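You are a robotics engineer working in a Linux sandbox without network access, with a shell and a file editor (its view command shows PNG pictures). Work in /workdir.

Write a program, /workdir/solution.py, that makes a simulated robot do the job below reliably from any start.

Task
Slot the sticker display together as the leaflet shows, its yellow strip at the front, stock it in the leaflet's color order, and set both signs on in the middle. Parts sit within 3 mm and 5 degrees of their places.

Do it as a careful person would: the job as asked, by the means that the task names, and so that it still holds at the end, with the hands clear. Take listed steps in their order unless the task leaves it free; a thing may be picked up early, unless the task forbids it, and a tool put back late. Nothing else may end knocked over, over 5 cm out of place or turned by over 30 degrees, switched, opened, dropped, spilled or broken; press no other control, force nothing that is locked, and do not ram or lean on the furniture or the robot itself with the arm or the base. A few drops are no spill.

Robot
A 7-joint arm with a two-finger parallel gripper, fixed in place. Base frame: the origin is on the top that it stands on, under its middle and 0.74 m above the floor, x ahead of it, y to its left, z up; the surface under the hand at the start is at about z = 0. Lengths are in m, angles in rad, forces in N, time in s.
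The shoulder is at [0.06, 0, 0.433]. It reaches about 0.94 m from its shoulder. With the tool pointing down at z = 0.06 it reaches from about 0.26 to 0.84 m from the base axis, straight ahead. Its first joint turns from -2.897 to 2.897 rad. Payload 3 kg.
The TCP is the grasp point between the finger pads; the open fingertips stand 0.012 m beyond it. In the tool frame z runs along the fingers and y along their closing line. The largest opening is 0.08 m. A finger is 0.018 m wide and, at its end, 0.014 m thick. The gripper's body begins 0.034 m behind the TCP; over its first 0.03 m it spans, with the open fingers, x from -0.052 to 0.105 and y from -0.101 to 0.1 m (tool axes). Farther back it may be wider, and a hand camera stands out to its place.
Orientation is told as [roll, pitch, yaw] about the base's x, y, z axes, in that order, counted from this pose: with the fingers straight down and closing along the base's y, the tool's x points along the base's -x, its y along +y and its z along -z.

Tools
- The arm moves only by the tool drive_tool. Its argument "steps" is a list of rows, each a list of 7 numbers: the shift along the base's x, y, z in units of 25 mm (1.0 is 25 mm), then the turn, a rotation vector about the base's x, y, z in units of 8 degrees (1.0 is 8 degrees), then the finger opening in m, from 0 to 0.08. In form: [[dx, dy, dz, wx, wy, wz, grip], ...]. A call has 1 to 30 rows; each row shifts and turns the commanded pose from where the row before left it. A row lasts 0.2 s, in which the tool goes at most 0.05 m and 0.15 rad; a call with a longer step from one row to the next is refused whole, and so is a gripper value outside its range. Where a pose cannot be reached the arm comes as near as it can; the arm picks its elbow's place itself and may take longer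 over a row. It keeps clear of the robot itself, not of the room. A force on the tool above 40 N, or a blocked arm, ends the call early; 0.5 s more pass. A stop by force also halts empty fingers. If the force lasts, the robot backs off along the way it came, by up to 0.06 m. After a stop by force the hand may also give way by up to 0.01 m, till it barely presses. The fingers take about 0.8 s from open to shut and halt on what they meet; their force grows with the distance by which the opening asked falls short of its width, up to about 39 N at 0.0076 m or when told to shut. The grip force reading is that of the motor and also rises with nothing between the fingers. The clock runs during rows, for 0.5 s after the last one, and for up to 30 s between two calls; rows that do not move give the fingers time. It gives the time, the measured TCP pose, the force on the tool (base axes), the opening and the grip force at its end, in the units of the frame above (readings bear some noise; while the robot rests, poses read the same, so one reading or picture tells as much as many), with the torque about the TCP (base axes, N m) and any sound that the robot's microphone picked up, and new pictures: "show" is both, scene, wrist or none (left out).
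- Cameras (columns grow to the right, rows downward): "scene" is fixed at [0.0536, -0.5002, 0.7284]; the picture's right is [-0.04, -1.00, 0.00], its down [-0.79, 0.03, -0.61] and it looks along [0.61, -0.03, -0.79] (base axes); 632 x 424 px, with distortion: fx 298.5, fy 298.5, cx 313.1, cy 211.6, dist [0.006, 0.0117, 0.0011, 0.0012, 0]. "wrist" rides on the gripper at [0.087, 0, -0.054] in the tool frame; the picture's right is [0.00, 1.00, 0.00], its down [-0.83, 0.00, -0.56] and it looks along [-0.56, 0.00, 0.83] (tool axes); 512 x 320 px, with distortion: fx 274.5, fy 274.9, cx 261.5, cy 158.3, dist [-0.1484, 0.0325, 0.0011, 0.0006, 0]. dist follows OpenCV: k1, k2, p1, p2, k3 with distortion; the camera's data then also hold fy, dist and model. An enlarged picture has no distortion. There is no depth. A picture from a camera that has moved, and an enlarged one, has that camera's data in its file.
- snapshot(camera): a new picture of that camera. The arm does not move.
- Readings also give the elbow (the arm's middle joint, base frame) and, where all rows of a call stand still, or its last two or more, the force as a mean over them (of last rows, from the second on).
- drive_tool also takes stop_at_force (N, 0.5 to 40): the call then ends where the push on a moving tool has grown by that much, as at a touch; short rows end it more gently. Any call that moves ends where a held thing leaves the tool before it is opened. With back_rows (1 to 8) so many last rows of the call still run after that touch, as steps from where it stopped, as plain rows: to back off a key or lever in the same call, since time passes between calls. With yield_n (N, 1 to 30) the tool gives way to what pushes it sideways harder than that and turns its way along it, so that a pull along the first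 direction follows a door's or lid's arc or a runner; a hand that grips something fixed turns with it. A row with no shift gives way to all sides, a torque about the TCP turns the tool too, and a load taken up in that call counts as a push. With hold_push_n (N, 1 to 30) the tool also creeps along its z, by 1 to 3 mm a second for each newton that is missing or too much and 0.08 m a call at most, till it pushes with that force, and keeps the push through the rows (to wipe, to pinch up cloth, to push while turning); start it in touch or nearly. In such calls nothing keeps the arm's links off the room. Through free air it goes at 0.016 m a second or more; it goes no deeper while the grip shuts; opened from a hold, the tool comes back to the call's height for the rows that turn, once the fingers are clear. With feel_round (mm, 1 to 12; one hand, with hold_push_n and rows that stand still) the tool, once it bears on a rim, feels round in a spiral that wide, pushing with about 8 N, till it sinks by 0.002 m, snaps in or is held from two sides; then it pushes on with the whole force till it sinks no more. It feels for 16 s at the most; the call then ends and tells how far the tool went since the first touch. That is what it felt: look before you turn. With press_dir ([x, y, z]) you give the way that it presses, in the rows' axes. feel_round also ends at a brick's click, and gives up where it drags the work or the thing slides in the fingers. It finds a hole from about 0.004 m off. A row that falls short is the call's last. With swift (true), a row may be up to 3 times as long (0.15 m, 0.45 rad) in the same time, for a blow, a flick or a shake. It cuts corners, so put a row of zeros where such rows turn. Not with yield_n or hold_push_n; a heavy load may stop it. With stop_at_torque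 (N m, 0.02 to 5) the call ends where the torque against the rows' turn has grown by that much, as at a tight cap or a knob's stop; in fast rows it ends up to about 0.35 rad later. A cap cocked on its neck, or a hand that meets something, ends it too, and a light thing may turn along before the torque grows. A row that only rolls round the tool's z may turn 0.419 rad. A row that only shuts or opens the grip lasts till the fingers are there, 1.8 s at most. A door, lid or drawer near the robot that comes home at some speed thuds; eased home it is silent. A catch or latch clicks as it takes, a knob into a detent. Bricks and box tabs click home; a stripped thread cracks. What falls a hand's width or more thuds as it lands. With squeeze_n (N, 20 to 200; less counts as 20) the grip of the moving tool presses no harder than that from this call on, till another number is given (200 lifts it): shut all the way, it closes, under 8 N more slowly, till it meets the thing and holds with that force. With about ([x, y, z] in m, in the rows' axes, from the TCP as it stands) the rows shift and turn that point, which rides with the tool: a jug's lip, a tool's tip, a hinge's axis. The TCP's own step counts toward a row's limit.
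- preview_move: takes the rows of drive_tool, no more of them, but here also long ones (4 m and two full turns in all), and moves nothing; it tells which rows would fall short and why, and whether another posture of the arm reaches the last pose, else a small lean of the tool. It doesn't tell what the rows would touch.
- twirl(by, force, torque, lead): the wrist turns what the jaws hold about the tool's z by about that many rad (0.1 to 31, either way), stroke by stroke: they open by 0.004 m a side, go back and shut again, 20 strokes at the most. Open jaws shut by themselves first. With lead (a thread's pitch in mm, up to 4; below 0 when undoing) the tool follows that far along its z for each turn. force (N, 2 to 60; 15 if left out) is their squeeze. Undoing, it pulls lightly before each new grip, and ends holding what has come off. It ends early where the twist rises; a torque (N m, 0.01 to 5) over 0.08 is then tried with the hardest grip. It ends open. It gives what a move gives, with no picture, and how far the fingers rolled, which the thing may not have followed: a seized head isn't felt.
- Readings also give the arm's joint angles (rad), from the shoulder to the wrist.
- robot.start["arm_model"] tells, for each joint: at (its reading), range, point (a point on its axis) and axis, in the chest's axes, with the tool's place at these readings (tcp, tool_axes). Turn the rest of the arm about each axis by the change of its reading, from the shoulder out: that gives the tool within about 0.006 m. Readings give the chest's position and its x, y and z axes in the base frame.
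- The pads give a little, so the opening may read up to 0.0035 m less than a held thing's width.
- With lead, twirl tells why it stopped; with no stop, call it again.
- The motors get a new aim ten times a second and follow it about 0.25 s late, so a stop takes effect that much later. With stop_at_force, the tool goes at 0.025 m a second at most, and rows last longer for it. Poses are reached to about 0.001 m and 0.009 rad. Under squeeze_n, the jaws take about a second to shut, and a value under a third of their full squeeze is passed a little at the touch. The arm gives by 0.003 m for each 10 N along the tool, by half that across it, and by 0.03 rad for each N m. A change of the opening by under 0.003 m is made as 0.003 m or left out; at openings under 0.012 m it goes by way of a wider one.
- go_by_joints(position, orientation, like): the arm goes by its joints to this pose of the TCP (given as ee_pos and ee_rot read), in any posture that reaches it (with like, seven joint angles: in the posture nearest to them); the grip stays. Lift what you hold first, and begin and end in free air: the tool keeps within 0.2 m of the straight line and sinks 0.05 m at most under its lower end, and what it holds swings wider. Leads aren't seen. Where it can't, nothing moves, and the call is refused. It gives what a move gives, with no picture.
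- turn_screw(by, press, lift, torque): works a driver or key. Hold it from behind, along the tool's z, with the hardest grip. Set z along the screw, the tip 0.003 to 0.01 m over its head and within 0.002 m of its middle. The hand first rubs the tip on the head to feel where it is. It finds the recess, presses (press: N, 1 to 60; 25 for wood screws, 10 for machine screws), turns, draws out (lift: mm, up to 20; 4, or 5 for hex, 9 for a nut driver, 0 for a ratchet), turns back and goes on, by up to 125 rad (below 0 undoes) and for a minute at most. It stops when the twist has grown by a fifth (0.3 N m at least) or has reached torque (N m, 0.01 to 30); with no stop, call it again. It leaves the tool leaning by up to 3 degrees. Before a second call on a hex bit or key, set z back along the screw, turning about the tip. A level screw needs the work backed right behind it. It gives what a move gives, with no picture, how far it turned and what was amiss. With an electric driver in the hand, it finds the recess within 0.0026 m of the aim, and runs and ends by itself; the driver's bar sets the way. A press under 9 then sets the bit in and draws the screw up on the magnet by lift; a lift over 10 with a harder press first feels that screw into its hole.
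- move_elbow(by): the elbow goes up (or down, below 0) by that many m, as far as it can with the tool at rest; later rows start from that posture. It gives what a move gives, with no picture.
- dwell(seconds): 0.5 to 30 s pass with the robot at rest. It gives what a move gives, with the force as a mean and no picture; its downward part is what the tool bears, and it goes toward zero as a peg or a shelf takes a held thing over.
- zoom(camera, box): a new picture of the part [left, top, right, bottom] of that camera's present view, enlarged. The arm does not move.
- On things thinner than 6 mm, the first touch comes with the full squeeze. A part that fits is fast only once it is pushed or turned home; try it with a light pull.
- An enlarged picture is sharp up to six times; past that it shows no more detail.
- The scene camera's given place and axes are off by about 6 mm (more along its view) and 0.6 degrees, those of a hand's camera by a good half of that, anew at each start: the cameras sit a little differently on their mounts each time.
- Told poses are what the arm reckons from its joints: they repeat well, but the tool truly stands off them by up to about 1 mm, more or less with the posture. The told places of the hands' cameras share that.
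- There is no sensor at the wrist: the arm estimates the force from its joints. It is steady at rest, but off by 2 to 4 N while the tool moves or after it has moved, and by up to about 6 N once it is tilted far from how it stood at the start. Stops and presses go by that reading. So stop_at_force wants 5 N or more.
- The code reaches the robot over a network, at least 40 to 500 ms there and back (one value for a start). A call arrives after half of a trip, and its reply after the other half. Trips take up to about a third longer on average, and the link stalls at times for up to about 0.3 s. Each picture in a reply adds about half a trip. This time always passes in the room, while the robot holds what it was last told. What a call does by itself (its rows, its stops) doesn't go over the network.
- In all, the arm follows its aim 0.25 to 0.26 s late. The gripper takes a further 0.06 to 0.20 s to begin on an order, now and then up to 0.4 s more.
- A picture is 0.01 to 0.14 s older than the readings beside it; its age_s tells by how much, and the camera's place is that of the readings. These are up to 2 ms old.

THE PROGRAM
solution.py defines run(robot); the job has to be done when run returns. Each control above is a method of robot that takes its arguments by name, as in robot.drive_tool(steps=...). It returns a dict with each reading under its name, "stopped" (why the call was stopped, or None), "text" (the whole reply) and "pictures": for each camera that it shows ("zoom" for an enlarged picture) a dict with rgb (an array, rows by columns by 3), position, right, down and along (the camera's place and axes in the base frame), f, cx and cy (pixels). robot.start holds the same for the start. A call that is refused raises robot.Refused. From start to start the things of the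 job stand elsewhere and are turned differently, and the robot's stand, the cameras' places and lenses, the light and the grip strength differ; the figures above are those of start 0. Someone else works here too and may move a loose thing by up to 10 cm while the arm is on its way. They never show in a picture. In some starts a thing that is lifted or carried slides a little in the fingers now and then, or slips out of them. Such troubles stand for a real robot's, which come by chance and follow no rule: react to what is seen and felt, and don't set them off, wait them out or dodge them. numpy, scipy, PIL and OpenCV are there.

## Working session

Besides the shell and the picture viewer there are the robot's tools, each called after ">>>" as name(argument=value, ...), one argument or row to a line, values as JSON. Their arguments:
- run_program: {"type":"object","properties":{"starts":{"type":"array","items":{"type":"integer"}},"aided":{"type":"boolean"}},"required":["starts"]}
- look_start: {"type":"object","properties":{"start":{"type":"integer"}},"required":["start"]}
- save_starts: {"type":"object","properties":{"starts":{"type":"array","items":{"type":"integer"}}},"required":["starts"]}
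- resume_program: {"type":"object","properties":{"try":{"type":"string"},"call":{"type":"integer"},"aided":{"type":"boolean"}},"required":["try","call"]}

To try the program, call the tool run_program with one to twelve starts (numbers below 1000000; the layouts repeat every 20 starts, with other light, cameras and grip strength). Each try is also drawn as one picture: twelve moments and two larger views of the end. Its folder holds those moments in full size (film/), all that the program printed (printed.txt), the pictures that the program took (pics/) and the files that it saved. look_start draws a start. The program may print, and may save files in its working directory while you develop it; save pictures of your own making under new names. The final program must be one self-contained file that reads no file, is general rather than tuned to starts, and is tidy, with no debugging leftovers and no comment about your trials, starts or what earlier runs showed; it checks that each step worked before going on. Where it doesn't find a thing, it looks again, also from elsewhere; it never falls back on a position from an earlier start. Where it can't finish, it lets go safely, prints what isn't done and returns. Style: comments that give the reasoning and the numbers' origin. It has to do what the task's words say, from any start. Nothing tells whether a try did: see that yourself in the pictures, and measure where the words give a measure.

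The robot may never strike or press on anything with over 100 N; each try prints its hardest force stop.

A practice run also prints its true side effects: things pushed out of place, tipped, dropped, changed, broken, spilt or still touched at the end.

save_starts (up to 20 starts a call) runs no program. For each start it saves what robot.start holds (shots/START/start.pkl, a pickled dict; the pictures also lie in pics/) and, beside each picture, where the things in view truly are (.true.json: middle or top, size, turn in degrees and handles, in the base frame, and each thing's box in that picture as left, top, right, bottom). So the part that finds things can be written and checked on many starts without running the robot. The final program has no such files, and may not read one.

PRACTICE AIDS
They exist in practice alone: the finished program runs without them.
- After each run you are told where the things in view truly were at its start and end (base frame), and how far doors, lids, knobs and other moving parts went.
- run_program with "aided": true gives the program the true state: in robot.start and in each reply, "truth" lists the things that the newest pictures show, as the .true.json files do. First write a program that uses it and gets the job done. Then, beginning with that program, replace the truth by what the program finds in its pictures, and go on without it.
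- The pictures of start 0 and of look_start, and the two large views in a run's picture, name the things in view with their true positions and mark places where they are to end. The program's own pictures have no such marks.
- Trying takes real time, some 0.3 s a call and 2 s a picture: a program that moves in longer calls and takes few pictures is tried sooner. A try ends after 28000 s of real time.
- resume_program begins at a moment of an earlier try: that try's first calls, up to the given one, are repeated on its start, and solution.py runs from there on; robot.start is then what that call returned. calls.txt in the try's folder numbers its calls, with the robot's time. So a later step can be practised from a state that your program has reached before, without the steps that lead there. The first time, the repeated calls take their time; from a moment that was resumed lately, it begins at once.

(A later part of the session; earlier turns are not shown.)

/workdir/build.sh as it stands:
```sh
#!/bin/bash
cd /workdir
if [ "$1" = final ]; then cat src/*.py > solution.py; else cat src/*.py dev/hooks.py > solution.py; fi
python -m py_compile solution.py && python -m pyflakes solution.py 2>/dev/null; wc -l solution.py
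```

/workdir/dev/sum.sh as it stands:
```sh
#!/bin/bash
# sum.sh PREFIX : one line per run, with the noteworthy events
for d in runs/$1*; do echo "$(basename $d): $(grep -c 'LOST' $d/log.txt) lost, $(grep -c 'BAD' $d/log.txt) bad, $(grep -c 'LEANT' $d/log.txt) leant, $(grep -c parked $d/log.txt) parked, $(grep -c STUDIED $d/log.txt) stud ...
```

>>> run_program(
  starts=[182,183,184,185,186,188,189,191,192,193,194,195],
  aided=true,
)

```text
start 182: the program ran to its end; ended at 746 s after 371 calls; force stops 0; side effects: none; picture: runs/044_start182/film.png
truly, at the start (base frame, m): low step middle [0.25, -0.18, 0.021], turned 0.0 degrees; high step middle [0.25, -0.12, 0.033], turned 0.0 degrees; stepped side middle [0.39, -0.148, 0.06], turned 0.0 degrees; stepped side middle [0.455, -0.148, 0.06], turned 0.0 degrees; slotted rail middle [0.25, -0.405, 0.02], turned 0.0 degrees; slotted rail middle [0.25, -0.35, 0.02], turned 0.0 degrees; slotted rail middle [0.25, -0.295, 0.02], turned 0.0 degrees; back panel middle [0.25, -0.24, 0.032], turned 0.0 degrees; red sticker box middle [0.464, -0.398, 0.041], turned 173.0 degrees; orange sticker box middle [0.763, -0.307, 0.041], turned 38.0 degrees; yellow sticker box middle [0.637, -0.438, 0.041], turned 118.0 degrees; green sticker box middle [0.544, -0.411, 0.041], turned 168.0 degrees; teal sticker box middle [0.863, -0.188, 0.041], turned 152.0 degrees; blue sticker box middle [0.674, -0.37, 0.041], turned -143.0 degrees; purple sticker box middle [0.495, -0.129, 0.041], turned 161.0 degrees; pink sticker box middle [0.73, -0.183, 0.041], turned -18.0 degrees
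truly, at the end (base frame, m): stepped side middle [0.574, -0.285, 0.07], turned 0.0 degrees; stepped side middle [0.425, -0.285, 0.07], turned 0.0 degrees; slotted rail middle [0.5, -0.297, 0.062], turned 0.0 degrees; slotted rail middle [0.5, -0.322, 0.038], turned 0.0 degrees; slotted rail middle [0.5, -0.273, 0.086], turned 0.0 degrees; back panel middle [0.5, -0.248, 0.098], turned 0.0 degrees; red sticker box middle [0.452, -0.31, 0.059], turned 180.0 degrees; orange sticker box middle [0.5, -0.309, 0.059], turned 0.0 degrees; yellow sticker box middle [0.547, -0.31, 0.059], turned -180.0 degrees; green sticker box middle [0.452, -0.285, 0.083], turned -180.0 degrees; teal sticker box middle [0.498, -0.285, 0.083], turned 0.0 degrees; blue sticker box middle [0.547, -0.284, 0.083], turned -180.0 degrees; purple sticker box middle [0.452, -0.262, 0.107], turned 0.0 degrees; pink sticker box middle [0.499, -0.262, 0.107], turned -180.0 degrees; brown sticker box middle [0.547, -0.259, 0.107], turned -179.0 degrees; large sign middle [0.499, -0.249, 0.146], turned 0.0 degrees
The display is built, stocked and signed.

start 183: the program ran to its end; ended at 911 s after 394 calls; force stops 0; side effects: none; picture: runs/044_start183/film.png
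truly, at the start (base frame, m): low step middle [0.293, -0.274, 0.021], turned 45.0 degrees; high step middle [0.303, -0.163, 0.033], turned 42.0 degrees; stepped side middle [0.38, -0.112, 0.06], turned 45.0 degrees; stepped side middle [0.426, -0.066, 0.06], turned 45.0 degrees; slotted rail middle [0.463, -0.393, 0.02], turned 45.0 degrees; slotted rail middle [0.424, -0.354, 0.02], turned 45.0 degrees; slotted rail middle [0.385, -0.315, 0.02], turned 45.0 degrees; back panel middle [0.346, -0.276, 0.032], turned 45.0 degrees; red sticker box middle [0.694, 0.064, 0.041], turned -32.0 degrees; orange sticker box middle [0.709, -0.136, 0.041], turned 142.0 degrees; yellow sticker box middle [0.702, -0.189, 0.041], turned 137.0 degrees; green sticker box middle [0.666, -0.222, 0.041], turned -14.0 degrees; teal sticker box middle [0.853, 0.076, 0.041], turned -142.0 degrees; blue sticker box middle [0.826, 0.129, 0.041], turned -34.0 degrees; purple sticker box middle [0.686, 0.238, 0.041], turned -97.0 degrees; pink sticker box middle [0.909, 0.038, 0.041], turned -151.0 degrees
truly, at the end (base frame, m): high step middle [0.54, -0.115, 0.051], turned 45.0 degrees; stepped side middle [0.503, -0.184, 0.07], turned 45.0 degrees; stepped side middle [0.609, -0.078, 0.07], turned 45.0 degrees; slotted rail middle [0.565, -0.14, 0.062], turned 45.0 degrees; slotted rail middle [0.582, -0.157, 0.038], turned 45.0 degrees; slotted rail middle [0.547, -0.123, 0.086], turned 45.0 degrees; back panel middle [0.53, -0.105, 0.098], turned 45.0 degrees; red sticker box middle [0.538, -0.182, 0.059], turned -135.0 degrees; orange sticker box middle [0.572, -0.149, 0.059], turned -135.0 degrees; yellow sticker box middle [0.606, -0.115, 0.059], turned 44.0 degrees; green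 sticker box middle [0.522, -0.165, 0.083], turned 45.0 degrees; teal sticker box middle [0.556, -0.132, 0.083], turned -135.0 degrees; blue sticker box middle [0.589, -0.1, 0.083], turned -135.0 degrees; purple sticker box middle [0.505, -0.149, 0.107], turned -135.0 degrees; pink sticker box middle [0.539, -0.115, 0.107], turned -135.0 degrees; brown sticker box middle [0.571, -0.082, 0.107], turned 45.0 degrees
The display is built, stocked and signed.

start 184: the program ran to its end; ended at 761 s after 366 calls; force stops 0; side effects: none; picture: runs/044_start184/film.png
truly, at the start (base frame, m): low step middle [0.304, -0.233, 0.021], turned 45.0 degrees; high step middle [0.262, -0.191, 0.033], turned 45.0 degrees; stepped side middle [0.38, -0.112, 0.06], turned 45.0 degrees; stepped side middle [0.426, -0.066, 0.06], turned 45.0 degrees; slotted rail middle [0.463, -0.393, 0.02], turned 45.0 degrees; slotted rail middle [0.424, -0.354, 0.02], turned 45.0 degrees; slotted rail middle [0.385, -0.315, 0.02], turned 45.0 degrees; back panel middle [0.346, -0.276, 0.032], turned 45.0 degrees; red sticker box middle [0.912, 0.045, 0.041], turned 39.0 degrees; orange sticker box middle [0.74, 0.221, 0.041], turned 67.0 degrees; yellow sticker box middle [0.665, -0.235, 0.041], turned -90.0 degrees; green sticker box middle [0.805, -0.002, 0.041], turned -68.0 degrees; teal sticker box middle [0.691, -0.165, 0.041], turned -45.0 degrees; blue sticker box middle [0.865, 0.075, 0.041], turned -167.0 degrees; purple sticker box middle [0.694, 0.006, 0.041], turned 80.0 degrees; pink sticker box middle [0.704, 0.153, 0.041], turned -51.0 degrees
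truly, at the end (base frame, m): high step middle [0.54, -0.116, 0.051], turned 45.0 degrees; stepped side middle [0.607, -0.078, 0.07], turned 45.0 degrees; stepped side middle [0.502, -0.184, 0.07], turned 45.0 degrees; slotted rail middle [0.546, -0.122, 0.086], turned 45.0 degrees; slotted rail middle [0.581, -0.157, 0.038], turned 45.0 degrees; slotted rail middle [0.564, -0.139, 0.062], turned 45.0 degrees; back panel middle [0.529, -0.105, 0.098], turned 45.0 degrees; red sticker box middle [0.538, -0.183, 0.059], turned 45.0 degrees; orange sticker box middle [0.572, -0.147, 0.059], turned 45.0 degrees; yellow sticker box middle [0.605, -0.114, 0.059], turned -135.0 degrees; green sticker box middle [0.521, -0.164, 0.083], turned -135.0 degrees; teal sticker box middle [0.555, -0.131, 0.083], turned 45.0 degrees; blue sticker box middle [0.588, -0.097, 0.083], turned -135.0 degrees; purple sticker box middle [0.505, -0.147, 0.107], turned 45.0 degrees; pink sticker box middle [0.538, -0.114, 0.107], turned 45.0 degrees; brown sticker box middle [0.571, -0.08, 0.107], turned 45.0 degrees
The display is built, stocked and signed.

start 185: the program ran to its end; ended at 1078 s after 487 calls; force stops 0; side effects: none; picture: runs/044_start185/film.png
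truly, at the start (base frame, m): low step middle [0.356, -0.076, 0.021], turned 43.0 degrees; high step middle [0.262, -0.049, 0.033], turned 45.0 degrees; stepped side middle [0.38, 0.03, 0.06], turned 45.0 degrees; stepped side middle [0.426, 0.076, 0.06], turned 45.0 degrees; slotted rail middle [0.463, -0.251, 0.02], turned 45.0 degrees; slotted rail middle [0.424, -0.212, 0.02], turned 45.0 degrees; slotted rail middle [0.385, -0.173, 0.02], turned 45.0 degrees; back panel middle [0.346, -0.134, 0.032], turned 45.0 degrees; red sticker box middle [0.727, -0.017, 0.041], turned -109.0 degrees; orange sticker box middle [0.782, 0.148, 0.041], turned 120.0 degrees; yellow sticker box middle [0.73, 0.188, 0.041], turned 6.0 degrees; green sticker box middle [0.833, 0.088, 0.041], turned -135.0 degrees; teal sticker box middle [0.74, 0.32, 0.041], turned -140.0 degrees; blue sticker box middle [0.446, 0.128, 0.041], turned -49.0 degrees; purple sticker box middle [0.719, 0.261, 0.041], turned -26.0 degrees; pink sticker box middle [0.834, 0.202, 0.041], turned -129.0 degrees
truly, at the end (base frame, m): high step middle [0.54, 0.026, 0.051], turned 45.0 degrees; stepped side middle [0.608, 0.063, 0.07], turned 45.0 degrees; stepped side middle [0.502, -0.042, 0.07], turned 45.0 degrees; slotted rail middle [0.564, 0.002, 0.062], turned 45.0 degrees; slotted rail middle [0.582, -0.016, 0.038], turned 45.0 degrees; slotted rail middle [0.547, 0.019, 0.086], turned 45.0 degrees; back panel middle [0.53, 0.037, 0.098], turned 45.0 degrees; red sticker box middle [0.538, -0.041, 0.059], turned -135.0 degrees; orange sticker box middle [0.573, -0.007, 0.059], turned 45.0 degrees; yellow sticker box middle [0.607, 0.026, 0.059], turned 45.0 degrees; green sticker box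 middle [0.521, -0.024, 0.083], turned -136.0 degrees; teal sticker box middle [0.555, 0.01, 0.083], turned -135.0 degrees; blue sticker box middle [0.588, 0.043, 0.083], turned -135.0 degrees; purple sticker box middle [0.505, -0.007, 0.107], turned -135.0 degrees; pink sticker box middle [0.539, 0.027, 0.107], turned -135.0 degrees; brown sticker box middle [0.572, 0.059, 0.107], turned 45.0 degrees
The display is built, stocked and signed.

start 186: the program ran to its end; ended at 982 s after 413 calls; force stops 0; side effects: none; picture: runs/044_start186/film.png
truly, at the start (base frame, m): low step middle [0.304, -0.233, 0.021], turned 45.0 degrees; high step middle [0.262, -0.191, 0.033], turned 45.0 degrees; stepped side middle [0.38, -0.112, 0.06], turned 45.0 degrees; stepped side middle [0.426, -0.066, 0.06], turned 45.0 degrees; slotted rail middle [0.463, -0.393, 0.02], turned 45.0 degrees; slotted rail middle [0.424, -0.354, 0.02], turned 45.0 degrees; slotted rail middle [0.385, -0.315, 0.02], turned 45.0 degrees; back panel middle [0.346, -0.276, 0.032], turned 45.0 degrees; red sticker box middle [0.79, 0.095, 0.041], turned -158.0 degrees; orange sticker box middle [0.449, -0.029, 0.041], turned -9.0 degrees; yellow sticker box middle [0.506, 0.06, 0.041], turned 59.0 degrees; green sticker box middle [0.699, 0.216, 0.041], turned -47.0 degrees; teal sticker box middle [0.894, 0.005, 0.041], turned -41.0 degrees; blue sticker box middle [0.748, 0.051, 0.041], turned 6.0 degrees; purple sticker box middle [0.701, -0.019, 0.041], turned -168.0 degrees; pink sticker box middle [0.691, -0.142, 0.041], turned -15.0 degrees
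truly, at the end (base frame, m): high step middle [0.54, -0.116, 0.051], turned 45.0 degrees; stepped side middle [0.608, -0.078, 0.07], turned 45.0 degrees; stepped side middle [0.503, -0.184, 0.07], turned 45.0 degrees; slotted rail middle [0.582, -0.157, 0.038], turned 45.0 degrees; slotted rail middle [0.564, -0.14, 0.062], turned 45.0 degrees; slotted rail middle [0.547, -0.123, 0.086], turned 45.0 degrees; back panel middle [0.53, -0.105, 0.098], turned 45.0 degrees; red sticker box middle [0.538, -0.182, 0.059], turned -135.0 degrees; orange sticker box middle [0.572, -0.147, 0.059], turned 45.0 degrees; yellow sticker box middle [0.605, -0.115, 0.059], turned 45.0 degrees; green sticker box middle [0.521, -0.165, 0.083], turned -135.0 degrees; teal sticker box middle [0.555, -0.132, 0.083], turned 45.0 degrees; blue sticker box middle [0.588, -0.097, 0.083], turned 45.0 degrees; purple sticker box middle [0.506, -0.148, 0.107], turned -135.0 degrees; pink sticker box middle [0.539, -0.114, 0.107], turned 45.0 degrees; brown sticker box middle [0.572, -0.081, 0.107], turned -135.0 degrees
The display is built, stocked and signed.

start 188: the program ran to its end; ended at 765 s after 342 calls; force stops 0; side effects: none; picture: runs/044_start188/film.png
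truly, at the start (base frame, m): low step middle [0.304, -0.233, 0.021], turned 45.0 degrees; high step middle [0.262, -0.191, 0.033], turned 45.0 degrees; stepped side middle [0.38, -0.112, 0.06], turned 45.0 degrees; stepped side middle [0.426, -0.066, 0.06], turned 45.0 degrees; slotted rail middle [0.463, -0.393, 0.02], turned 45.0 degrees; slotted rail middle [0.424, -0.354, 0.02], turned 45.0 degrees; slotted rail middle [0.385, -0.315, 0.02], turned 45.0 degrees; back panel middle [0.346, -0.276, 0.032], turned 45.0 degrees; red sticker box middle [0.674, -0.166, 0.041], turned -105.0 degrees; orange sticker box middle [0.536, 0.01, 0.041], turned 137.0 degrees; yellow sticker box middle [0.611, 0.065, 0.041], turned -78.0 degrees; green sticker box middle [0.539, 0.065, 0.041], turned -45.0 degrees; teal sticker box middle [0.887, -0.013, 0.041], turned -34.0 degrees; blue sticker box middle [0.716, -0.189, 0.041], turned 46.0 degrees; purple sticker box middle [0.757, 0.136, 0.041], turned -137.0 degrees; pink sticker box middle [0.791, -0.045, 0.041], turned -170.0 degrees
truly, at the end (base frame, m): stepped side middle [0.503, -0.184, 0.07], turned 45.0 degrees; stepped side middle [0.608, -0.079, 0.07], turned 45.0 degrees; slotted rail middle [0.547, -0.123, 0.086], turned 45.0 degrees; slotted rail middle [0.564, -0.14, 0.062], turned 45.0 degrees; slotted rail middle [0.582, -0.157, 0.038], turned 45.0 degrees; back panel middle [0.53, -0.106, 0.098], turned 45.0 degrees; red sticker box middle [0.539, -0.182, 0.059], turned -135.0 degrees; orange sticker box middle [0.572, -0.148, 0.059], turned 45.0 degrees; yellow sticker box middle [0.605, -0.115, 0.059], turned -135.0 degrees; green sticker box middle [0.522, -0.166, 0.083], turned -135.0 degrees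; teal sticker box middle [0.555, -0.133, 0.083], turned 45.0 degrees; blue sticker box middle [0.588, -0.099, 0.083], turned 45.0 degrees; purple sticker box middle [0.505, -0.149, 0.107], turned -135.0 degrees; pink sticker box middle [0.537, -0.116, 0.107], turned -135.0 degrees; brown sticker box middle [0.571, -0.082, 0.107], turned 45.0 degrees; large sign middle [0.529, -0.107, 0.146], turned 45.0 degrees
The display is built, stocked and signed.

start 189: the program ran to its end; ended at 432 s after 150 calls; force stops 0; side effects: none; picture: runs/044_start189/film.png
truly, at the start (base frame, m): low step middle [0.304, -0.233, 0.021], turned 45.0 degrees; high step middle [0.262, -0.191, 0.033], turned 45.0 degrees; stepped side middle [0.38, -0.112, 0.06], turned 45.0 degrees; stepped side middle [0.426, -0.066, 0.06], turned 45.0 degrees; slotted rail middle [0.463, -0.393, 0.02], turned 45.0 degrees; slotted rail middle [0.424, -0.354, 0.02], turned 45.0 degrees; slotted rail middle [0.385, -0.315, 0.02], turned 45.0 degrees; back panel middle [0.346, -0.276, 0.032], turned 45.0 degrees; red sticker box middle [0.732, 0.182, 0.041], turned -44.0 degrees; orange sticker box middle [0.605, 0.19, 0.041], turned -170.0 degrees; yellow sticker box middle [0.657, 0.091, 0.041], turned 167.0 degrees; green sticker box middle [0.694, 0.223, 0.041], turned 47.0 degrees; teal sticker box middle [0.889, -0.016, 0.041], turned 156.0 degrees; blue sticker box middle [0.657, -0.192, 0.041], turned -136.0 degrees; purple sticker box middle [0.757, 0.094, 0.041], turned -114.0 degrees; pink sticker box middle [0.871, 0.059, 0.041], turned 166.0 degrees
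truly, at the end (base frame, m): low step middle [0.733, -0.013, 0.021], turned 120.0 degrees; high step middle [0.628, 0.021, 0.021], turned 120.0 degrees; stepped side middle [0.378, -0.109, 0.06], turned 45.0 degrees; stepped side middle [0.426, -0.066, 0.06], turned 45.0 degrees; slotted rail middle [0.463, -0.393, 0.02], turned 45.0 degrees; slotted rail middle [0.424, -0.354, 0.02], turned 45.0 degrees; slotted rail middle [0.385, -0.315, 0.02], turned 45.0 degrees; back panel middle [0.347, -0.276, 0.032], turned 45.0 degrees; red sticker box middle [0.732, 0.182, 0.041], turned -44.0 degrees; orange sticker box middle [0.605, 0.19, 0.041], turned -170.0 degrees; yellow sticker box middle [0.657, 0.091, 0.041], turned 167.0 degrees; green sticker box middle [0.694, 0.223, 0.041], turned 47.0 degrees; teal sticker box middle [0.889, -0.016, 0.041], turned 156.0 degrees; blue sticker box middle [0.657, -0.192, 0.041], turned -136.0 degrees; purple sticker box middle [0.757, 0.094, 0.041], turned -114.0 degrees; pink sticker box middle [0.871, 0.059, 0.041], turned 166.0 degrees
The low step is given up for now: the arm fell 4 mm and 1 degrees short (stopped in row 5: the force on the tool changed by as much as was asked; the commanded pose now lies on the row's line, as far along as the tool got).
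Not in place: low step, high step, left side, right side, front rail, middle rail, rear rail, back panel, small sign, yellow box, orange box, red box, blue box, teal box, green box, brown box, pink box, purple box, header sign.

start 191: the program ran to its end; ended at 903 s after 409 calls; force stops 0; side effects: none; picture: runs/044_start191/film.png
truly, at the start (base frame, m): low step middle [0.375, -0.233, 0.021], turned 45.0 degrees; high step middle [0.332, -0.191, 0.033], turned 45.0 degrees; stepped side middle [0.451, -0.112, 0.06], turned 45.0 degrees; stepped side middle [0.497, -0.066, 0.06], turned 45.0 degrees; slotted rail middle [0.534, -0.393, 0.02], turned 45.0 degrees; slotted rail middle [0.495, -0.354, 0.02], turned 45.0 degrees; slotted rail middle [0.456, -0.315, 0.02], turned 45.0 degrees; back panel middle [0.417, -0.276, 0.032], turned 45.0 degrees; red sticker box middle [0.838, 0.256, 0.009], turned -56.0 degrees; orange sticker box middle [0.787, -0.081, 0.041], turned 7.0 degrees; yellow sticker box middle [0.718, -0.211, 0.041], turned 28.0 degrees; green sticker box middle [0.867, -0.058, 0.041], turned 61.0 degrees; teal sticker box middle [0.755, -0.154, 0.041], turned -84.0 degrees; blue sticker box middle [0.706, -0.006, 0.041], turned -178.0 degrees; purple sticker box middle [0.763, 0.21, 0.041], turned 143.0 degrees; pink sticker box middle [0.682, 0.182, 0.041], turned 113.0 degrees
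truly, at the end (base frame, m): stepped side middle [0.678, -0.078, 0.07], turned 45.0 degrees; stepped side middle [0.573, -0.184, 0.07], turned 45.0 degrees; slotted rail middle [0.652, -0.156, 0.038], turned 45.0 degrees; slotted rail middle [0.635, -0.139, 0.062], turned 45.0 degrees; slotted rail middle [0.617, -0.122, 0.086], turned 45.0 degrees; back panel middle [0.6, -0.105, 0.098], turned 45.0 degrees; red sticker box middle [0.608, -0.182, 0.059], turned 45.0 degrees; orange sticker box middle [0.642, -0.148, 0.059], turned 45.0 degrees; yellow sticker box middle [0.675, -0.116, 0.059], turned 45.0 degrees; green sticker box middle [0.592, -0.164, 0.083], turned 45.0 degrees; teal sticker box middle [0.626, -0.131, 0.083], turned -135.0 degrees; blue sticker box middle [0.658, -0.098, 0.083], turned -135.0 degrees; purple sticker box middle [0.576, -0.147, 0.107], turned 45.0 degrees; pink sticker box middle [0.61, -0.114, 0.107], turned 45.0 degrees; brown sticker box middle [0.643, -0.081, 0.107], turned 45.0 degrees; large sign middle [0.6, -0.106, 0.146], turned 45.0 degrees
The display is built, stocked and signed.

start 192: the program ran to its end; ended at 429 s after 162 calls; force stops 0; side effects: none; picture: runs/044_start192/film.png
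truly, at the start (base frame, m): low step middle [0.298, -0.264, 0.021], turned 57.0 degrees; high step middle [0.262, -0.191, 0.033], turned 45.0 degrees; stepped side middle [0.38, -0.112, 0.06], turned 45.0 degrees; stepped side middle [0.426, -0.066, 0.06], turned 45.0 degrees; slotted rail middle [0.463, -0.393, 0.02], turned 45.0 degrees; slotted rail middle [0.424, -0.354, 0.02], turned 45.0 degrees; slotted rail middle [0.385, -0.315, 0.02], turned 45.0 degrees; back panel middle [0.346, -0.276, 0.032], turned 45.0 degrees; red sticker box middle [0.913, 0.005, 0.041], turned -140.0 degrees; orange sticker box middle [0.736, 0.192, 0.041], turned 176.0 degrees; yellow sticker box middle [0.783, -0.093, 0.041], turned -48.0 degrees; green sticker box middle [0.678, 0.001, 0.041], turned -136.0 degrees; teal sticker box middle [0.85, 0.061, 0.041], turned 19.0 degrees; blue sticker box middle [0.687, 0.141, 0.041], turned -115.0 degrees; purple sticker box middle [0.762, 0.006, 0.041], turned -77.0 degrees; pink sticker box middle [0.781, 0.125, 0.041], turned 19.0 degrees
truly, at the end (base frame, m): low step middle [0.557, -0.133, 0.039], turned 45.0 degrees; high step middle [0.54, -0.116, 0.051], turned 45.0 degrees; stepped side middle [0.423, -0.065, 0.027], turned 45.0 degrees; stepped side middle [0.502, -0.184, 0.07], turned 45.0 degrees; slotted rail middle [0.463, -0.393, 0.02], turned 45.0 degrees; slotted rail middle [0.424, -0.354, 0.02], turned 45.0 degrees; slotted rail middle [0.385, -0.315, 0.02], turned 45.0 degrees; back panel middle [0.346, -0.276, 0.032], turned 45.0 degrees; red sticker box middle [0.913, 0.005, 0.041], turned -140.0 degrees; orange sticker box middle [0.736, 0.192, 0.041], turned 176.0 degrees; yellow sticker box middle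 [0.783, -0.093, 0.041], turned -48.0 degrees; green sticker box middle [0.678, 0.001, 0.041], turned -136.0 degrees; teal sticker box middle [0.85, 0.061, 0.041], turned 19.0 degrees; blue sticker box middle [0.687, 0.141, 0.041], turned -115.0 degrees; purple sticker box middle [0.762, 0.006, 0.041], turned -77.0 degrees; pink sticker box middle [0.781, 0.125, 0.041], turned 19.0 degrees
The right side is given up for now: there is no way to grip the right side.
Not in place: right side, front rail, middle rail, rear rail, back panel, small sign, yellow box, orange box, red box, blue box, teal box, green box, brown box, pink box, purple box, header sign.

start 193: the program ran to its end; ended at 953 s after 391 calls; force stops 0; side effects: none; picture: runs/044_start193/film.png
truly, at the start (base frame, m): low step middle [0.304, -0.233, 0.021], turned 45.0 degrees; high step middle [0.262, -0.191, 0.033], turned 45.0 degrees; stepped side middle [0.38, -0.112, 0.06], turned 45.0 degrees; stepped side middle [0.426, -0.066, 0.06], turned 45.0 degrees; slotted rail middle [0.463, -0.393, 0.02], turned 45.0 degrees; slotted rail middle [0.424, -0.354, 0.02], turned 45.0 degrees; slotted rail middle [0.385, -0.315, 0.02], turned 45.0 degrees; back panel middle [0.346, -0.276, 0.032], turned 45.0 degrees; red sticker box middle [0.606, -0.265, 0.041], turned 131.0 degrees; orange sticker box middle [0.813, 0.001, 0.041], turned 82.0 degrees; yellow sticker box middle [0.667, -0.046, 0.041], turned 61.0 degrees; green sticker box middle [0.708, 0.158, 0.041], turned 23.0 degrees; teal sticker box middle [0.612, 0.18, 0.041], turned -48.0 degrees; blue sticker box middle [0.627, 0.052, 0.041], turned -145.0 degrees; purple sticker box middle [0.819,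 0.202, 0.009], turned -51.0 degrees; pink sticker box middle [0.728, -0.165, 0.041], turned 107.0 degrees
truly, at the end (base frame, m): stepped side middle [0.608, -0.078, 0.07], turned 45.0 degrees; stepped side middle [0.503, -0.184, 0.07], turned 45.0 degrees; slotted rail middle [0.564, -0.14, 0.062], turned 45.0 degrees; slotted rail middle [0.582, -0.158, 0.038], turned 45.0 degrees; slotted rail middle [0.547, -0.123, 0.086], turned 45.0 degrees; back panel middle [0.53, -0.105, 0.098], turned 45.0 degrees; red sticker box middle [0.538, -0.182, 0.059], turned -135.0 degrees; orange sticker box middle [0.573, -0.149, 0.059], turned 45.0 degrees; yellow sticker box middle [0.607, -0.116, 0.059], turned 45.0 degrees; green sticker box middle [0.521, -0.165, 0.083], turned 45.0 degrees; teal sticker box middle [0.556, -0.131, 0.083], turned -135.0 degrees; blue sticker box middle [0.59, -0.099, 0.083], turned -135.0 degrees; purple sticker box middle [0.505, -0.149, 0.107], turned 45.0 degrees; pink sticker box middle [0.54, -0.114, 0.107], turned 45.0 degrees; brown sticker box middle [0.573, -0.082, 0.107], turned -135.0 degrees; large sign middle [0.53, -0.106, 0.146], turned 45.0 degrees
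The display is built, stocked and signed.

start 194: the program ran to its end; ended at 1285 s after 516 calls; force stops 0; side effects: none; picture: runs/044_start194/film.png
truly, at the start (base frame, m): low step middle [0.25, -0.13, 0.021], turned 0.0 degrees; high step middle [0.25, -0.07, 0.033], turned 0.0 degrees; stepped side middle [0.39, -0.098, 0.06], turned 0.0 degrees; stepped side middle [0.455, -0.098, 0.06], turned 0.0 degrees; slotted rail middle [0.25, -0.355, 0.02], turned 0.0 degrees; slotted rail middle [0.25, -0.3, 0.02], turned 0.0 degrees; slotted rail middle [0.25, -0.245, 0.02], turned 0.0 degrees; back panel middle [0.25, -0.19, 0.032], turned 0.0 degrees; red sticker box middle [0.87, -0.315, 0.041], turned -10.0 degrees; orange sticker box middle [0.735, -0.278, 0.041], turned 153.0 degrees; yellow sticker box middle [0.637, -0.107, 0.041], turned 153.0 degrees; green sticker box middle [0.749, -0.151, 0.041], turned -60.0 degrees; teal sticker box middle [0.837, -0.361, 0.041], turned -38.0 degrees; blue sticker box middle [0.627, -0.263, 0.041], turned 89.0 degrees; purple sticker box middle [0.746, -0.219, 0.041], turned -104.0 degrees; pink sticker box middle [0.682, -0.347, 0.041], turned -58.0 degrees
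truly, at the end (base frame, m): stepped side middle [0.575, -0.235, 0.07], turned 0.0 degrees; stepped side middle [0.425, -0.234, 0.07], turned 0.0 degrees; slotted rail middle [0.5, -0.247, 0.062], turned 0.0 degrees; slotted rail middle [0.5, -0.222, 0.086], turned 0.0 degrees; slotted rail middle [0.5, -0.271, 0.038], turned 0.0 degrees; back panel middle [0.5, -0.198, 0.098], turned 0.0 degrees; red sticker box middle [0.453, -0.258, 0.059], turned 180.0 degrees; orange sticker box middle [0.5, -0.258, 0.059], turned 180.0 degrees; yellow sticker box middle [0.547, -0.258, 0.059], turned 0.0 degrees; green sticker box middle [0.452, -0.234, 0.083], turned 0.0 degrees; teal sticker box middle [0.5, -0.234, 0.083], turned 0.0 degrees; blue sticker box middle [0.548, -0.236, 0.083], turned 0.0 degrees; purple sticker box middle [0.452, -0.21, 0.107], turned -180.0 degrees; pink sticker box middle [0.5, -0.21, 0.107], turned 0.0 degrees; brown sticker box middle [0.547, -0.21, 0.107], turned 180.0 degrees; large sign middle [0.5, -0.198, 0.146], turned 0.0 degrees
The display is built, stocked and signed.

start 195: the program ran to its end; ended at 755 s after 350 calls; force stops 0; side effects: none; picture: runs/044_start195/film.png
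truly, at the start (base frame, m): low step middle [0.269, 0.085, 0.021], turned 45.0 degrees; high step middle [0.226, 0.127, 0.033], turned 45.0 degrees; stepped side middle [0.345, 0.206, 0.06], turned 45.0 degrees; stepped side middle [0.391, 0.252, 0.06], turned 45.0 degrees; slotted rail middle [0.428, -0.074, 0.02], turned 45.0 degrees; slotted rail middle [0.389, -0.035, 0.02], turned 45.0 degrees; slotted rail middle [0.35, 0.003, 0.02], turned 45.0 degrees; back panel middle [0.311, 0.042, 0.032], turned 45.0 degrees; red sticker box middle [0.585, 0.355, 0.041], turned -14.0 degrees; orange sticker box middle [0.677, 0.148, 0.041], turned 97.0 degrees; yellow sticker box middle [0.675, 0.537, 0.041], turned -43.0 degrees; green sticker box middle [0.82, 0.281, 0.041], turned 57.0 degrees; teal sticker box middle [0.512, 0.42, 0.041], turned 32.0 degrees; blue sticker box middle [0.682, 0.247, 0.041], turned 155.0 degrees; purple sticker box middle [0.62, 0.121, 0.041], turned -40.0 degrees; pink sticker box middle [0.743, 0.416, 0.041], turned 148.0 degrees
truly, at the end (base frame, m): high step middle [0.505, 0.203, 0.051], turned 45.0 degrees; stepped side middle [0.573, 0.24, 0.07], turned 45.0 degrees; stepped side middle [0.467, 0.135, 0.07], turned 45.0 degrees; slotted rail middle [0.529, 0.179, 0.062], turned 45.0 degrees; slotted rail middle [0.546, 0.162, 0.038], turned 45.0 degrees; slotted rail middle [0.512, 0.196, 0.086], turned 45.0 degrees; back panel middle [0.494, 0.214, 0.098], turned 45.0 degrees; red sticker box middle [0.503, 0.137, 0.059], turned -135.0 degrees; orange sticker box middle [0.537, 0.171, 0.059], turned 45.0 degrees; yellow sticker box middle [0.57, 0.204, 0.059], turned 45.0 degrees; green sticker box middle [0.487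, 0.154, 0.083], turned 45.0 degrees; teal sticker box middle [0.52, 0.187, 0.083], turned 45.0 degrees; blue sticker box middle [0.554, 0.221, 0.083], turned -135.0 degrees; purple sticker box middle [0.47, 0.171, 0.107], turned -135.0 degrees; pink sticker box middle [0.505, 0.205, 0.107], turned -135.0 degrees; brown sticker box middle [0.537, 0.238, 0.107], turned -135.0 degrees
The display is built, stocked and signed.
```

```bash
cd /workdir && ./build.sh final && dev/sum.sh 044
```

```text
2435 solution.py
044_start182: 1 lost, 0 bad, 0 leant, 3 parked, 2 studied | 337 STOPPED stopped in row 5: the held thing ;337 LOST header sign;337 it slipped out of the fingers;
044_start183: 0 lost, 0 bad, 0 leant, 2 parked, 5 studied | 44 it is not where it was seen;
044_start184: 0 lost, 1 bad, 0 leant, 3 parked, 1 studied |
044_start185: 5 lost, 0 bad, 0 leant, 1 parked, 9 studied | 152 STOPPED stopped in row 7: the held thing ;152 LOST back panel;152 it slipped out of the fingers;172 STOPPED stopped in row 9: the held thing ;172 LOST back panel;172 it slipped out of the fingers;188 the arm fell 5 mm and 1 degrees short (No;208 the fingers closed to 5 mm;
044_start186: 0 lost, 3 bad, 0 leant, 2 parked, 7 studied |
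044_start188: 0 lost, 1 bad, 0 leant, 2 parked, 1 studied |
044_start189: 2 lost, 0 bad, 0 leant, 2 parked, 5 studied | 34 STOPPED stopped in row 11: the held thing ;34 LOST low step;34 it slipped out of the fingers;57 STOPPED stopped in row 10: the held thing ;57 LOST high step;57 it slipped out of the fingers;103 the arm fell 5 mm and 0 degrees short (st;117 the arm fell 5 mm and 0 degrees short (st;
044_start191: 0 lost, 0 bad, 0 leant, 6 parked, 2 studied |
044_start192: 1 lost, 0 bad, 0 leant, 0 parked, 5 studied | 82 STOPPED stopped in row 4: the held thing l;82 LOST right side;82 it slipped out of the fingers;94 there is no way to grip the right side;109 there is no way to grip the right side;125 there is no way to grip the right side;141 there is no way to grip the right side;157 there is no way to grip the right side;
044_start193: 0 lost, 0 bad, 0 leant, 3 parked, 4 studied |
044_start194: 2 lost, 1 bad, 0 leant, 10 parked, 4 studied | 60 STOPPED stopped in row 5: the held thing l;60 LOST left side;60 it slipped out of the fingers;175 the arm fell 65 mm and 69 degrees short (;363 STOPPED stopped in row 4: the held thing ;363 LOST red box;363 it slipped out of the fingers;
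044_start195: 0 lost, 1 bad, 0 leant, 2 parked, 1 studied |
```

```bash
cd /workdir; cut -c1-330 runs/044_start189/log.txt | head -90
```

```text
[  0    0s] CFG /workdir/runs/044_start189 None
[ 22   50s]   plan small sign cpu 0.3 None
[ 25   77s] LOW STEP real 154 cpu 25 j3 -0.5
[ 27   82s]   seek middle rail False False  TRUE-est (0 1 0) tilt 0/0 yaw 0
[ 29   84s]   last look 1.83 (0.2 0.1 -0.0)(0.0 -0.0 -0.0)  TRUE-est (0 1 0) tilt 0/0 yaw 0
[ 33   89s]   held merit 1.90 (-0.1 0.0 0.1)(0.0 0.1 0.1) gap 22.9  TRUE-est (-0 1 0) tilt 0/0 yaw 0
[ 33   89s]   took low step (0 0 21) w 24 open 35 gap 22.9 lean 0 roll 0 price 3.15 r 0.39  TRUE-est (0 1 0) tilt 0/0 yaw 0
[ 34   92s] STOPPED stopped in row 11: the held thing left the tool; the commanded pose is now the measured one | time_s: 92.4 ee_pos: [0.4529, -0.1756, 0.0953] ee_rot: [0.005, 0.009, 0.833] contact_force: [-3.0, -1.4, -1.2] torque: [0.17, -0.31, -0.13] finger_gap: 0.0 grasp_force: 24.9 joint angles: [0.119, 0.543, -0.372, 2.482
[ 34   92s]   LOST low step
[ 34   92s] TROUBLE in move : it slipped out of the fingers
[ 34   92s]   RECOVER None
[ 36   95s] LOW STEP real 176 cpu 27 j3 -0.6
[ 38   99s]   seek low step True (394.5 -177.4 20.5)  TRUE-est (1 -1 10) tilt 108/90 yaw 1
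[ 40  104s]   unwound [0.833, -0.269, -0.777, 2.229, -0.211, 1.115, 0.171] [0.005, -0.19, -0.002, 2.238, -0.002, 1.089, 0.005]
[ 48  131s]   STUDIED low step True [0.9, 1.82] at (-145 79 4) up [-0.1   0.95 -0.3 ]  TRUE-est (-0 1 -0) tilt 108/107 yaw -0
[ 48  131s]   plan low step cpu 5.9 high step
[ 50  142s]   seek front rail False False  TRUE-est (0 1 0) tilt 0/0 yaw 0
[ 50  142s]   seek rear rail False False  TRUE-est (-0 1 0) tilt 0/0 yaw 0
[ 50  142s]   plan low step cpu 6.0 high step
[ 52  150s]   last look 1.78 (-0.6 0.3 0.0)(-0.0 0.0 -0.1)  TRUE-est (-1 1 0) tilt 0/0 yaw 0
[ 56  155s]   held merit 1.85 (0.7 0.1 -0.2)(-0.0 -1.1 0.1) gap 23.2  TRUE-est (-2 1 0) tilt 0/1 yaw 0
[ 56  155s]   took high step (0 0 46) w 24 open 42 gap 23.2 lean 10 roll 0 price 4.13 r 0.32  TRUE-est (-1 1 0) tilt 0/0 yaw 0
[ 57  158s] STOPPED stopped in row 10: the held thing left the tool; the commanded pose is now the measured one | time_s: 158.3 ee_pos: [0.3555, -0.2191, 0.1269] ee_rot: [-0.115, 0.209, -1.688] contact_force: [-1.4, 1.2, -1.4] torque: [0.04, -0.25, -0.08] finger_gap: 0.0 grasp_force: 28.5 joint angles: [-2.47, -0.862, 1.998, 2.5
[ 57  158s]   LOST high step
[ 57  158s] TROUBLE in move : it slipped out of the fingers
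[ 57  158s]   RECOVER None
[ 59  160s] LOW STEP real 247 cpu 45 j3 1.9
[ 61  168s]   unwound [-1.415, -0.693, 1.203, 2.19, 0.665, 1.307, -0.51] [-0.016, -0.195, 0.017, 2.239, 0.0, 1.093, 0.003]
[ 63  171s]   seek high step True (301.7 -210.9 20.6)  TRUE-est (-1 0 0) tilt 90/90 yaw -0
[ 70  194s]   STUDIED high step True [1.87, 1.87] at (-236 123 -6) up [ 0.  1. -0.]  TRUE-est (-1 0 0) tilt 90/90 yaw -0
[ 70  194s]   plan low step cpu 6.1 high step
[ 73  214s]   track back panel True merit 1.36 (10.6 -4.6 -0.0)(-0.0 -0.0 0.1)  TRUE-est (-11 5 0) tilt 9/0 yaw 0
[ 73  214s]   plan low step cpu 5.7 high step
[ 75  222s]   last look 1.90 (0.2 -0.0 -0.2)(-0.0 -0.0 0.0)  TRUE-est (-0 1 0) tilt 90/90 yaw -0
[ 79  226s]   held merit 1.89 (-0.0 0.0 0.3)(-0.0 0.1 0.1) gap 47.7  TRUE-est (-0 1 -1) tilt 90/90 yaw -0
[ 79  226s]   took high step (-25 9 24) w 48 open 57 gap 47.7 lean 0 roll 0 price 4.99 r 0.38  TRUE-est (-0 1 0) tilt 90/90 yaw -0
[ 81  234s]   held merit 1.82 (0.0 -0.0 -0.0)(-0.0 0.1 0.0) gap 47.7  TRUE-est (0 1 -1) tilt 90/90 yaw 0
[ 82  238s]   lower h=0.2 off (0.5 -1.3) F (-2 2 -1)  
[ 84  241s]   parked at (134 64 -6) up [0. 1. 0.]
[ 84  241s] LOW STEP real 323 cpu 61 j3 0.1
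[ 84  241s]   plan low step cpu 3.6 low step
[ 86  249s]   track low step True merit 1.18 (-10.7 -2.8 -5.3)(0.0 -0.1 0.0)  TRUE-est (-10 5 1) tilt 90/107 yaw 0
[ 86  249s]   track right side True merit 1.56 (3.4 -0.9 -0.0)(0.0 -0.0 0.3)  TRUE-est (-0 1 0) tilt 0/0 yaw -0
[ 86  249s]   seek middle rail False False  TRUE-est (0 1 0) tilt 0/0 yaw 0
[ 86  249s]   plan low step cpu 3.5 low step
[ 88  255s]   last look 0.94 (0.0 0.0 0.0)(0.0 -0.0 0.0)  TRUE-est (-10 5 1) tilt 90/107 yaw 0
[ 92  259s]   held merit 0.39 (-1.2 -0.0 -0.4)(-0.0 0.2 -0.0) gap 23.6  TRUE-est (-8 2 3) tilt 108/107 yaw 1
[ 92  259s]   took low step (45 12 12) w 24 open 30 gap 23.6 lean 35 roll 0 price 6.35 r 0.43  TRUE-est (-10 5 1) tilt 90/107 yaw 0
[ 94  266s]   held merit 1.57 (-6.6 0.1 5.4)(0.3 1.5 0.2) gap 23.6  TRUE-est (0 1 0) tilt 90/90 yaw -0
[ 95  270s]   lower h=0.4 off (0.9 0.8) F (-2 2 2)  
[ 97  274s]   parked at (219 -46 -6) up [0. 1. 0.]
[ 97  274s] LOW STEP real 377 cpu 70 j3 0.5
[102  288s]   last look 1.92 (0.2 0.0 0.1)(-0.0 0.0 -0.0)  TRUE-est (1 1 0) tilt 90/90 yaw -0
[103  290s] TROUBLE in move : the arm fell 5 mm and 0 degrees short (stopped in row 5: the force on the tool changed by as much as was asked; the commanded pose now lies on the row's line, as far along as the tool got)
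[103  290s]    goal (732.9 -14.3 32.2) text time_s: 290.0 ee_pos: [0.7336, -0.0143, 0.0368] ee_rot: [0.0, 0.78, -1.046] contact_force: [-0.5, 1.7, -1.9] torque: [0.14, -0.06, -0.13] finger_gap: 0.0406 grasp_force: 0.1 joint angles: [-0.22, 1.475, 0.086, 0.7, 0.476, 1.531, 0.696] elbow: [0.376, -0.0631, 0.3808] joints allow a tur
[103  290s]   RECOVER None
[105  294s] LOW STEP real 395 cpu 72 j3 0.1
[112  318s]   STUDIED low step True [1.81, 1.85] at (209 -42 -6) up [0. 1. 0.]  TRUE-est (1 1 0) tilt 90/90 yaw -0
[112  318s]   plan low step cpu 2.7 low step
[114  326s]   track yellow box True merit 1.66 (-2.8 -1.5 0.0)(0.0 -0.0 -0.7)  TRUE-est (0 0 0) tilt 0/0 yaw 1
[114  326s]   plan low step cpu 2.9 low step
[116  331s]   last look 1.90 (-0.3 0.0 -0.0)(-0.0 -0.0 -0.0)  TRUE-est (1 1 0) tilt 90/90 yaw -0
[117  333s] TROUBLE in move : the arm fell 5 mm and 0 degrees short (stopped in row 5: the force on the tool changed by as much as was asked; the commanded pose now lies on the row's line, as far along as the tool got)
[117  333s]    goal (733.0 -14.3 32.5) text time_s: 332.7 ee_pos: [0.7336, -0.0142, 0.0371] ee_rot: [0.002, 0.784, -1.038] contact_force: [-2.4, 0.1, -1.0] torque: [0.12, -0.2, -0.36] finger_gap: 0.0394 grasp_force: 0.0 joint angles: [-0.213, 1.491, 0.07, 0.67, 0.492, 1.552, 0.695] elbow: [0.3751, -0.0629, 0.376] joints allow a 
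[117  333s]   RECOVER None
[119  337s] LOW STEP real 437 cpu 79 j3 0.1
[126  360s]   STUDIED low step True [1.81, 1.85] at (209 -42 -6) up [0. 1. 0.]  TRUE-est (1 1 0) tilt 90/90 yaw -0
[126  360s]   plan low step cpu 2.8 low step
[128  369s]   plan low step cpu 2.8 low step
[130  374s]   last look 1.91 (-0.4 0.0 0.0)(0.0 0.0 0.0)  TRUE-est (1 1 0) tilt 90/90 yaw -0
[131  376s] TROUBLE in move : the arm fell 5 mm and 1 degrees short (stopped in row 5: the force on the tool changed by as much as was asked; the commanded pose now lies on the row's line, as far along as the tool got)
[131  376s]    goal (732.8 -14.4 32.5) text time_s: 375.8 ee_pos: [0.7339, -0.015, 0.0364] ee_rot: [0.009, 0.775, -1.035] contact_force: [-0.8, 0.2, -0.1] torque: [0.09, -0.04, -0.09] finger_gap: 0.0394 grasp_force: 0.0 joint angles: [-0.209, 1.468, 0.058, 0.71, 0.504, 1.527, 0.681] elbow: [0.3767, -0.0618, 0.3829] joints allow 
[131  376s]   RECOVER None
[133  380s] LOW STEP real 477 cpu 86 j3 0.1
[140  404s]   STUDIED low step True [1.81, 1.86] at (209 -42 -6) up [-0.  1. -0.]  TRUE-est (1 1 0) tilt 90/90 yaw -0
[140  404s]   plan low step cpu 5.7 low step
[142  415s]   plan low step cpu 5.4 low step
[144  423s]   last look 1.91 (0.0 0.0 0.3)(-0.0 0.0 -0.0)  TRUE-est (1 1 0) tilt 90/90 yaw -0
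[145  425s] TROUBLE in move : the arm fell 4 mm and 1 degrees short (stopped in row 5: the force on the tool changed by as much as was asked; the commanded pose now lies on the row's line, as far along as the tool got)
[145  425s]    goal (732.8 -14.4 32.5) text time_s: 424.7 ee_pos: [0.7332, -0.0144, 0.0364] ee_rot: [0.005, 0.773, -1.04] contact_force: [-0.2, 1.1, 0.0] torque: [-0.1, -0.13, -0.08] finger_gap: 0.0394 grasp_force: 0.1 joint angles: [-0.204, 1.457, 0.049, 0.731, 0.511, 1.517, 0.679] elbow: [0.3771, -0.0611, 0.3871] joints allow 
[145  425s]   RECOVER None
[147  429s]   RECOVER None
[150  432s] END real 528
```

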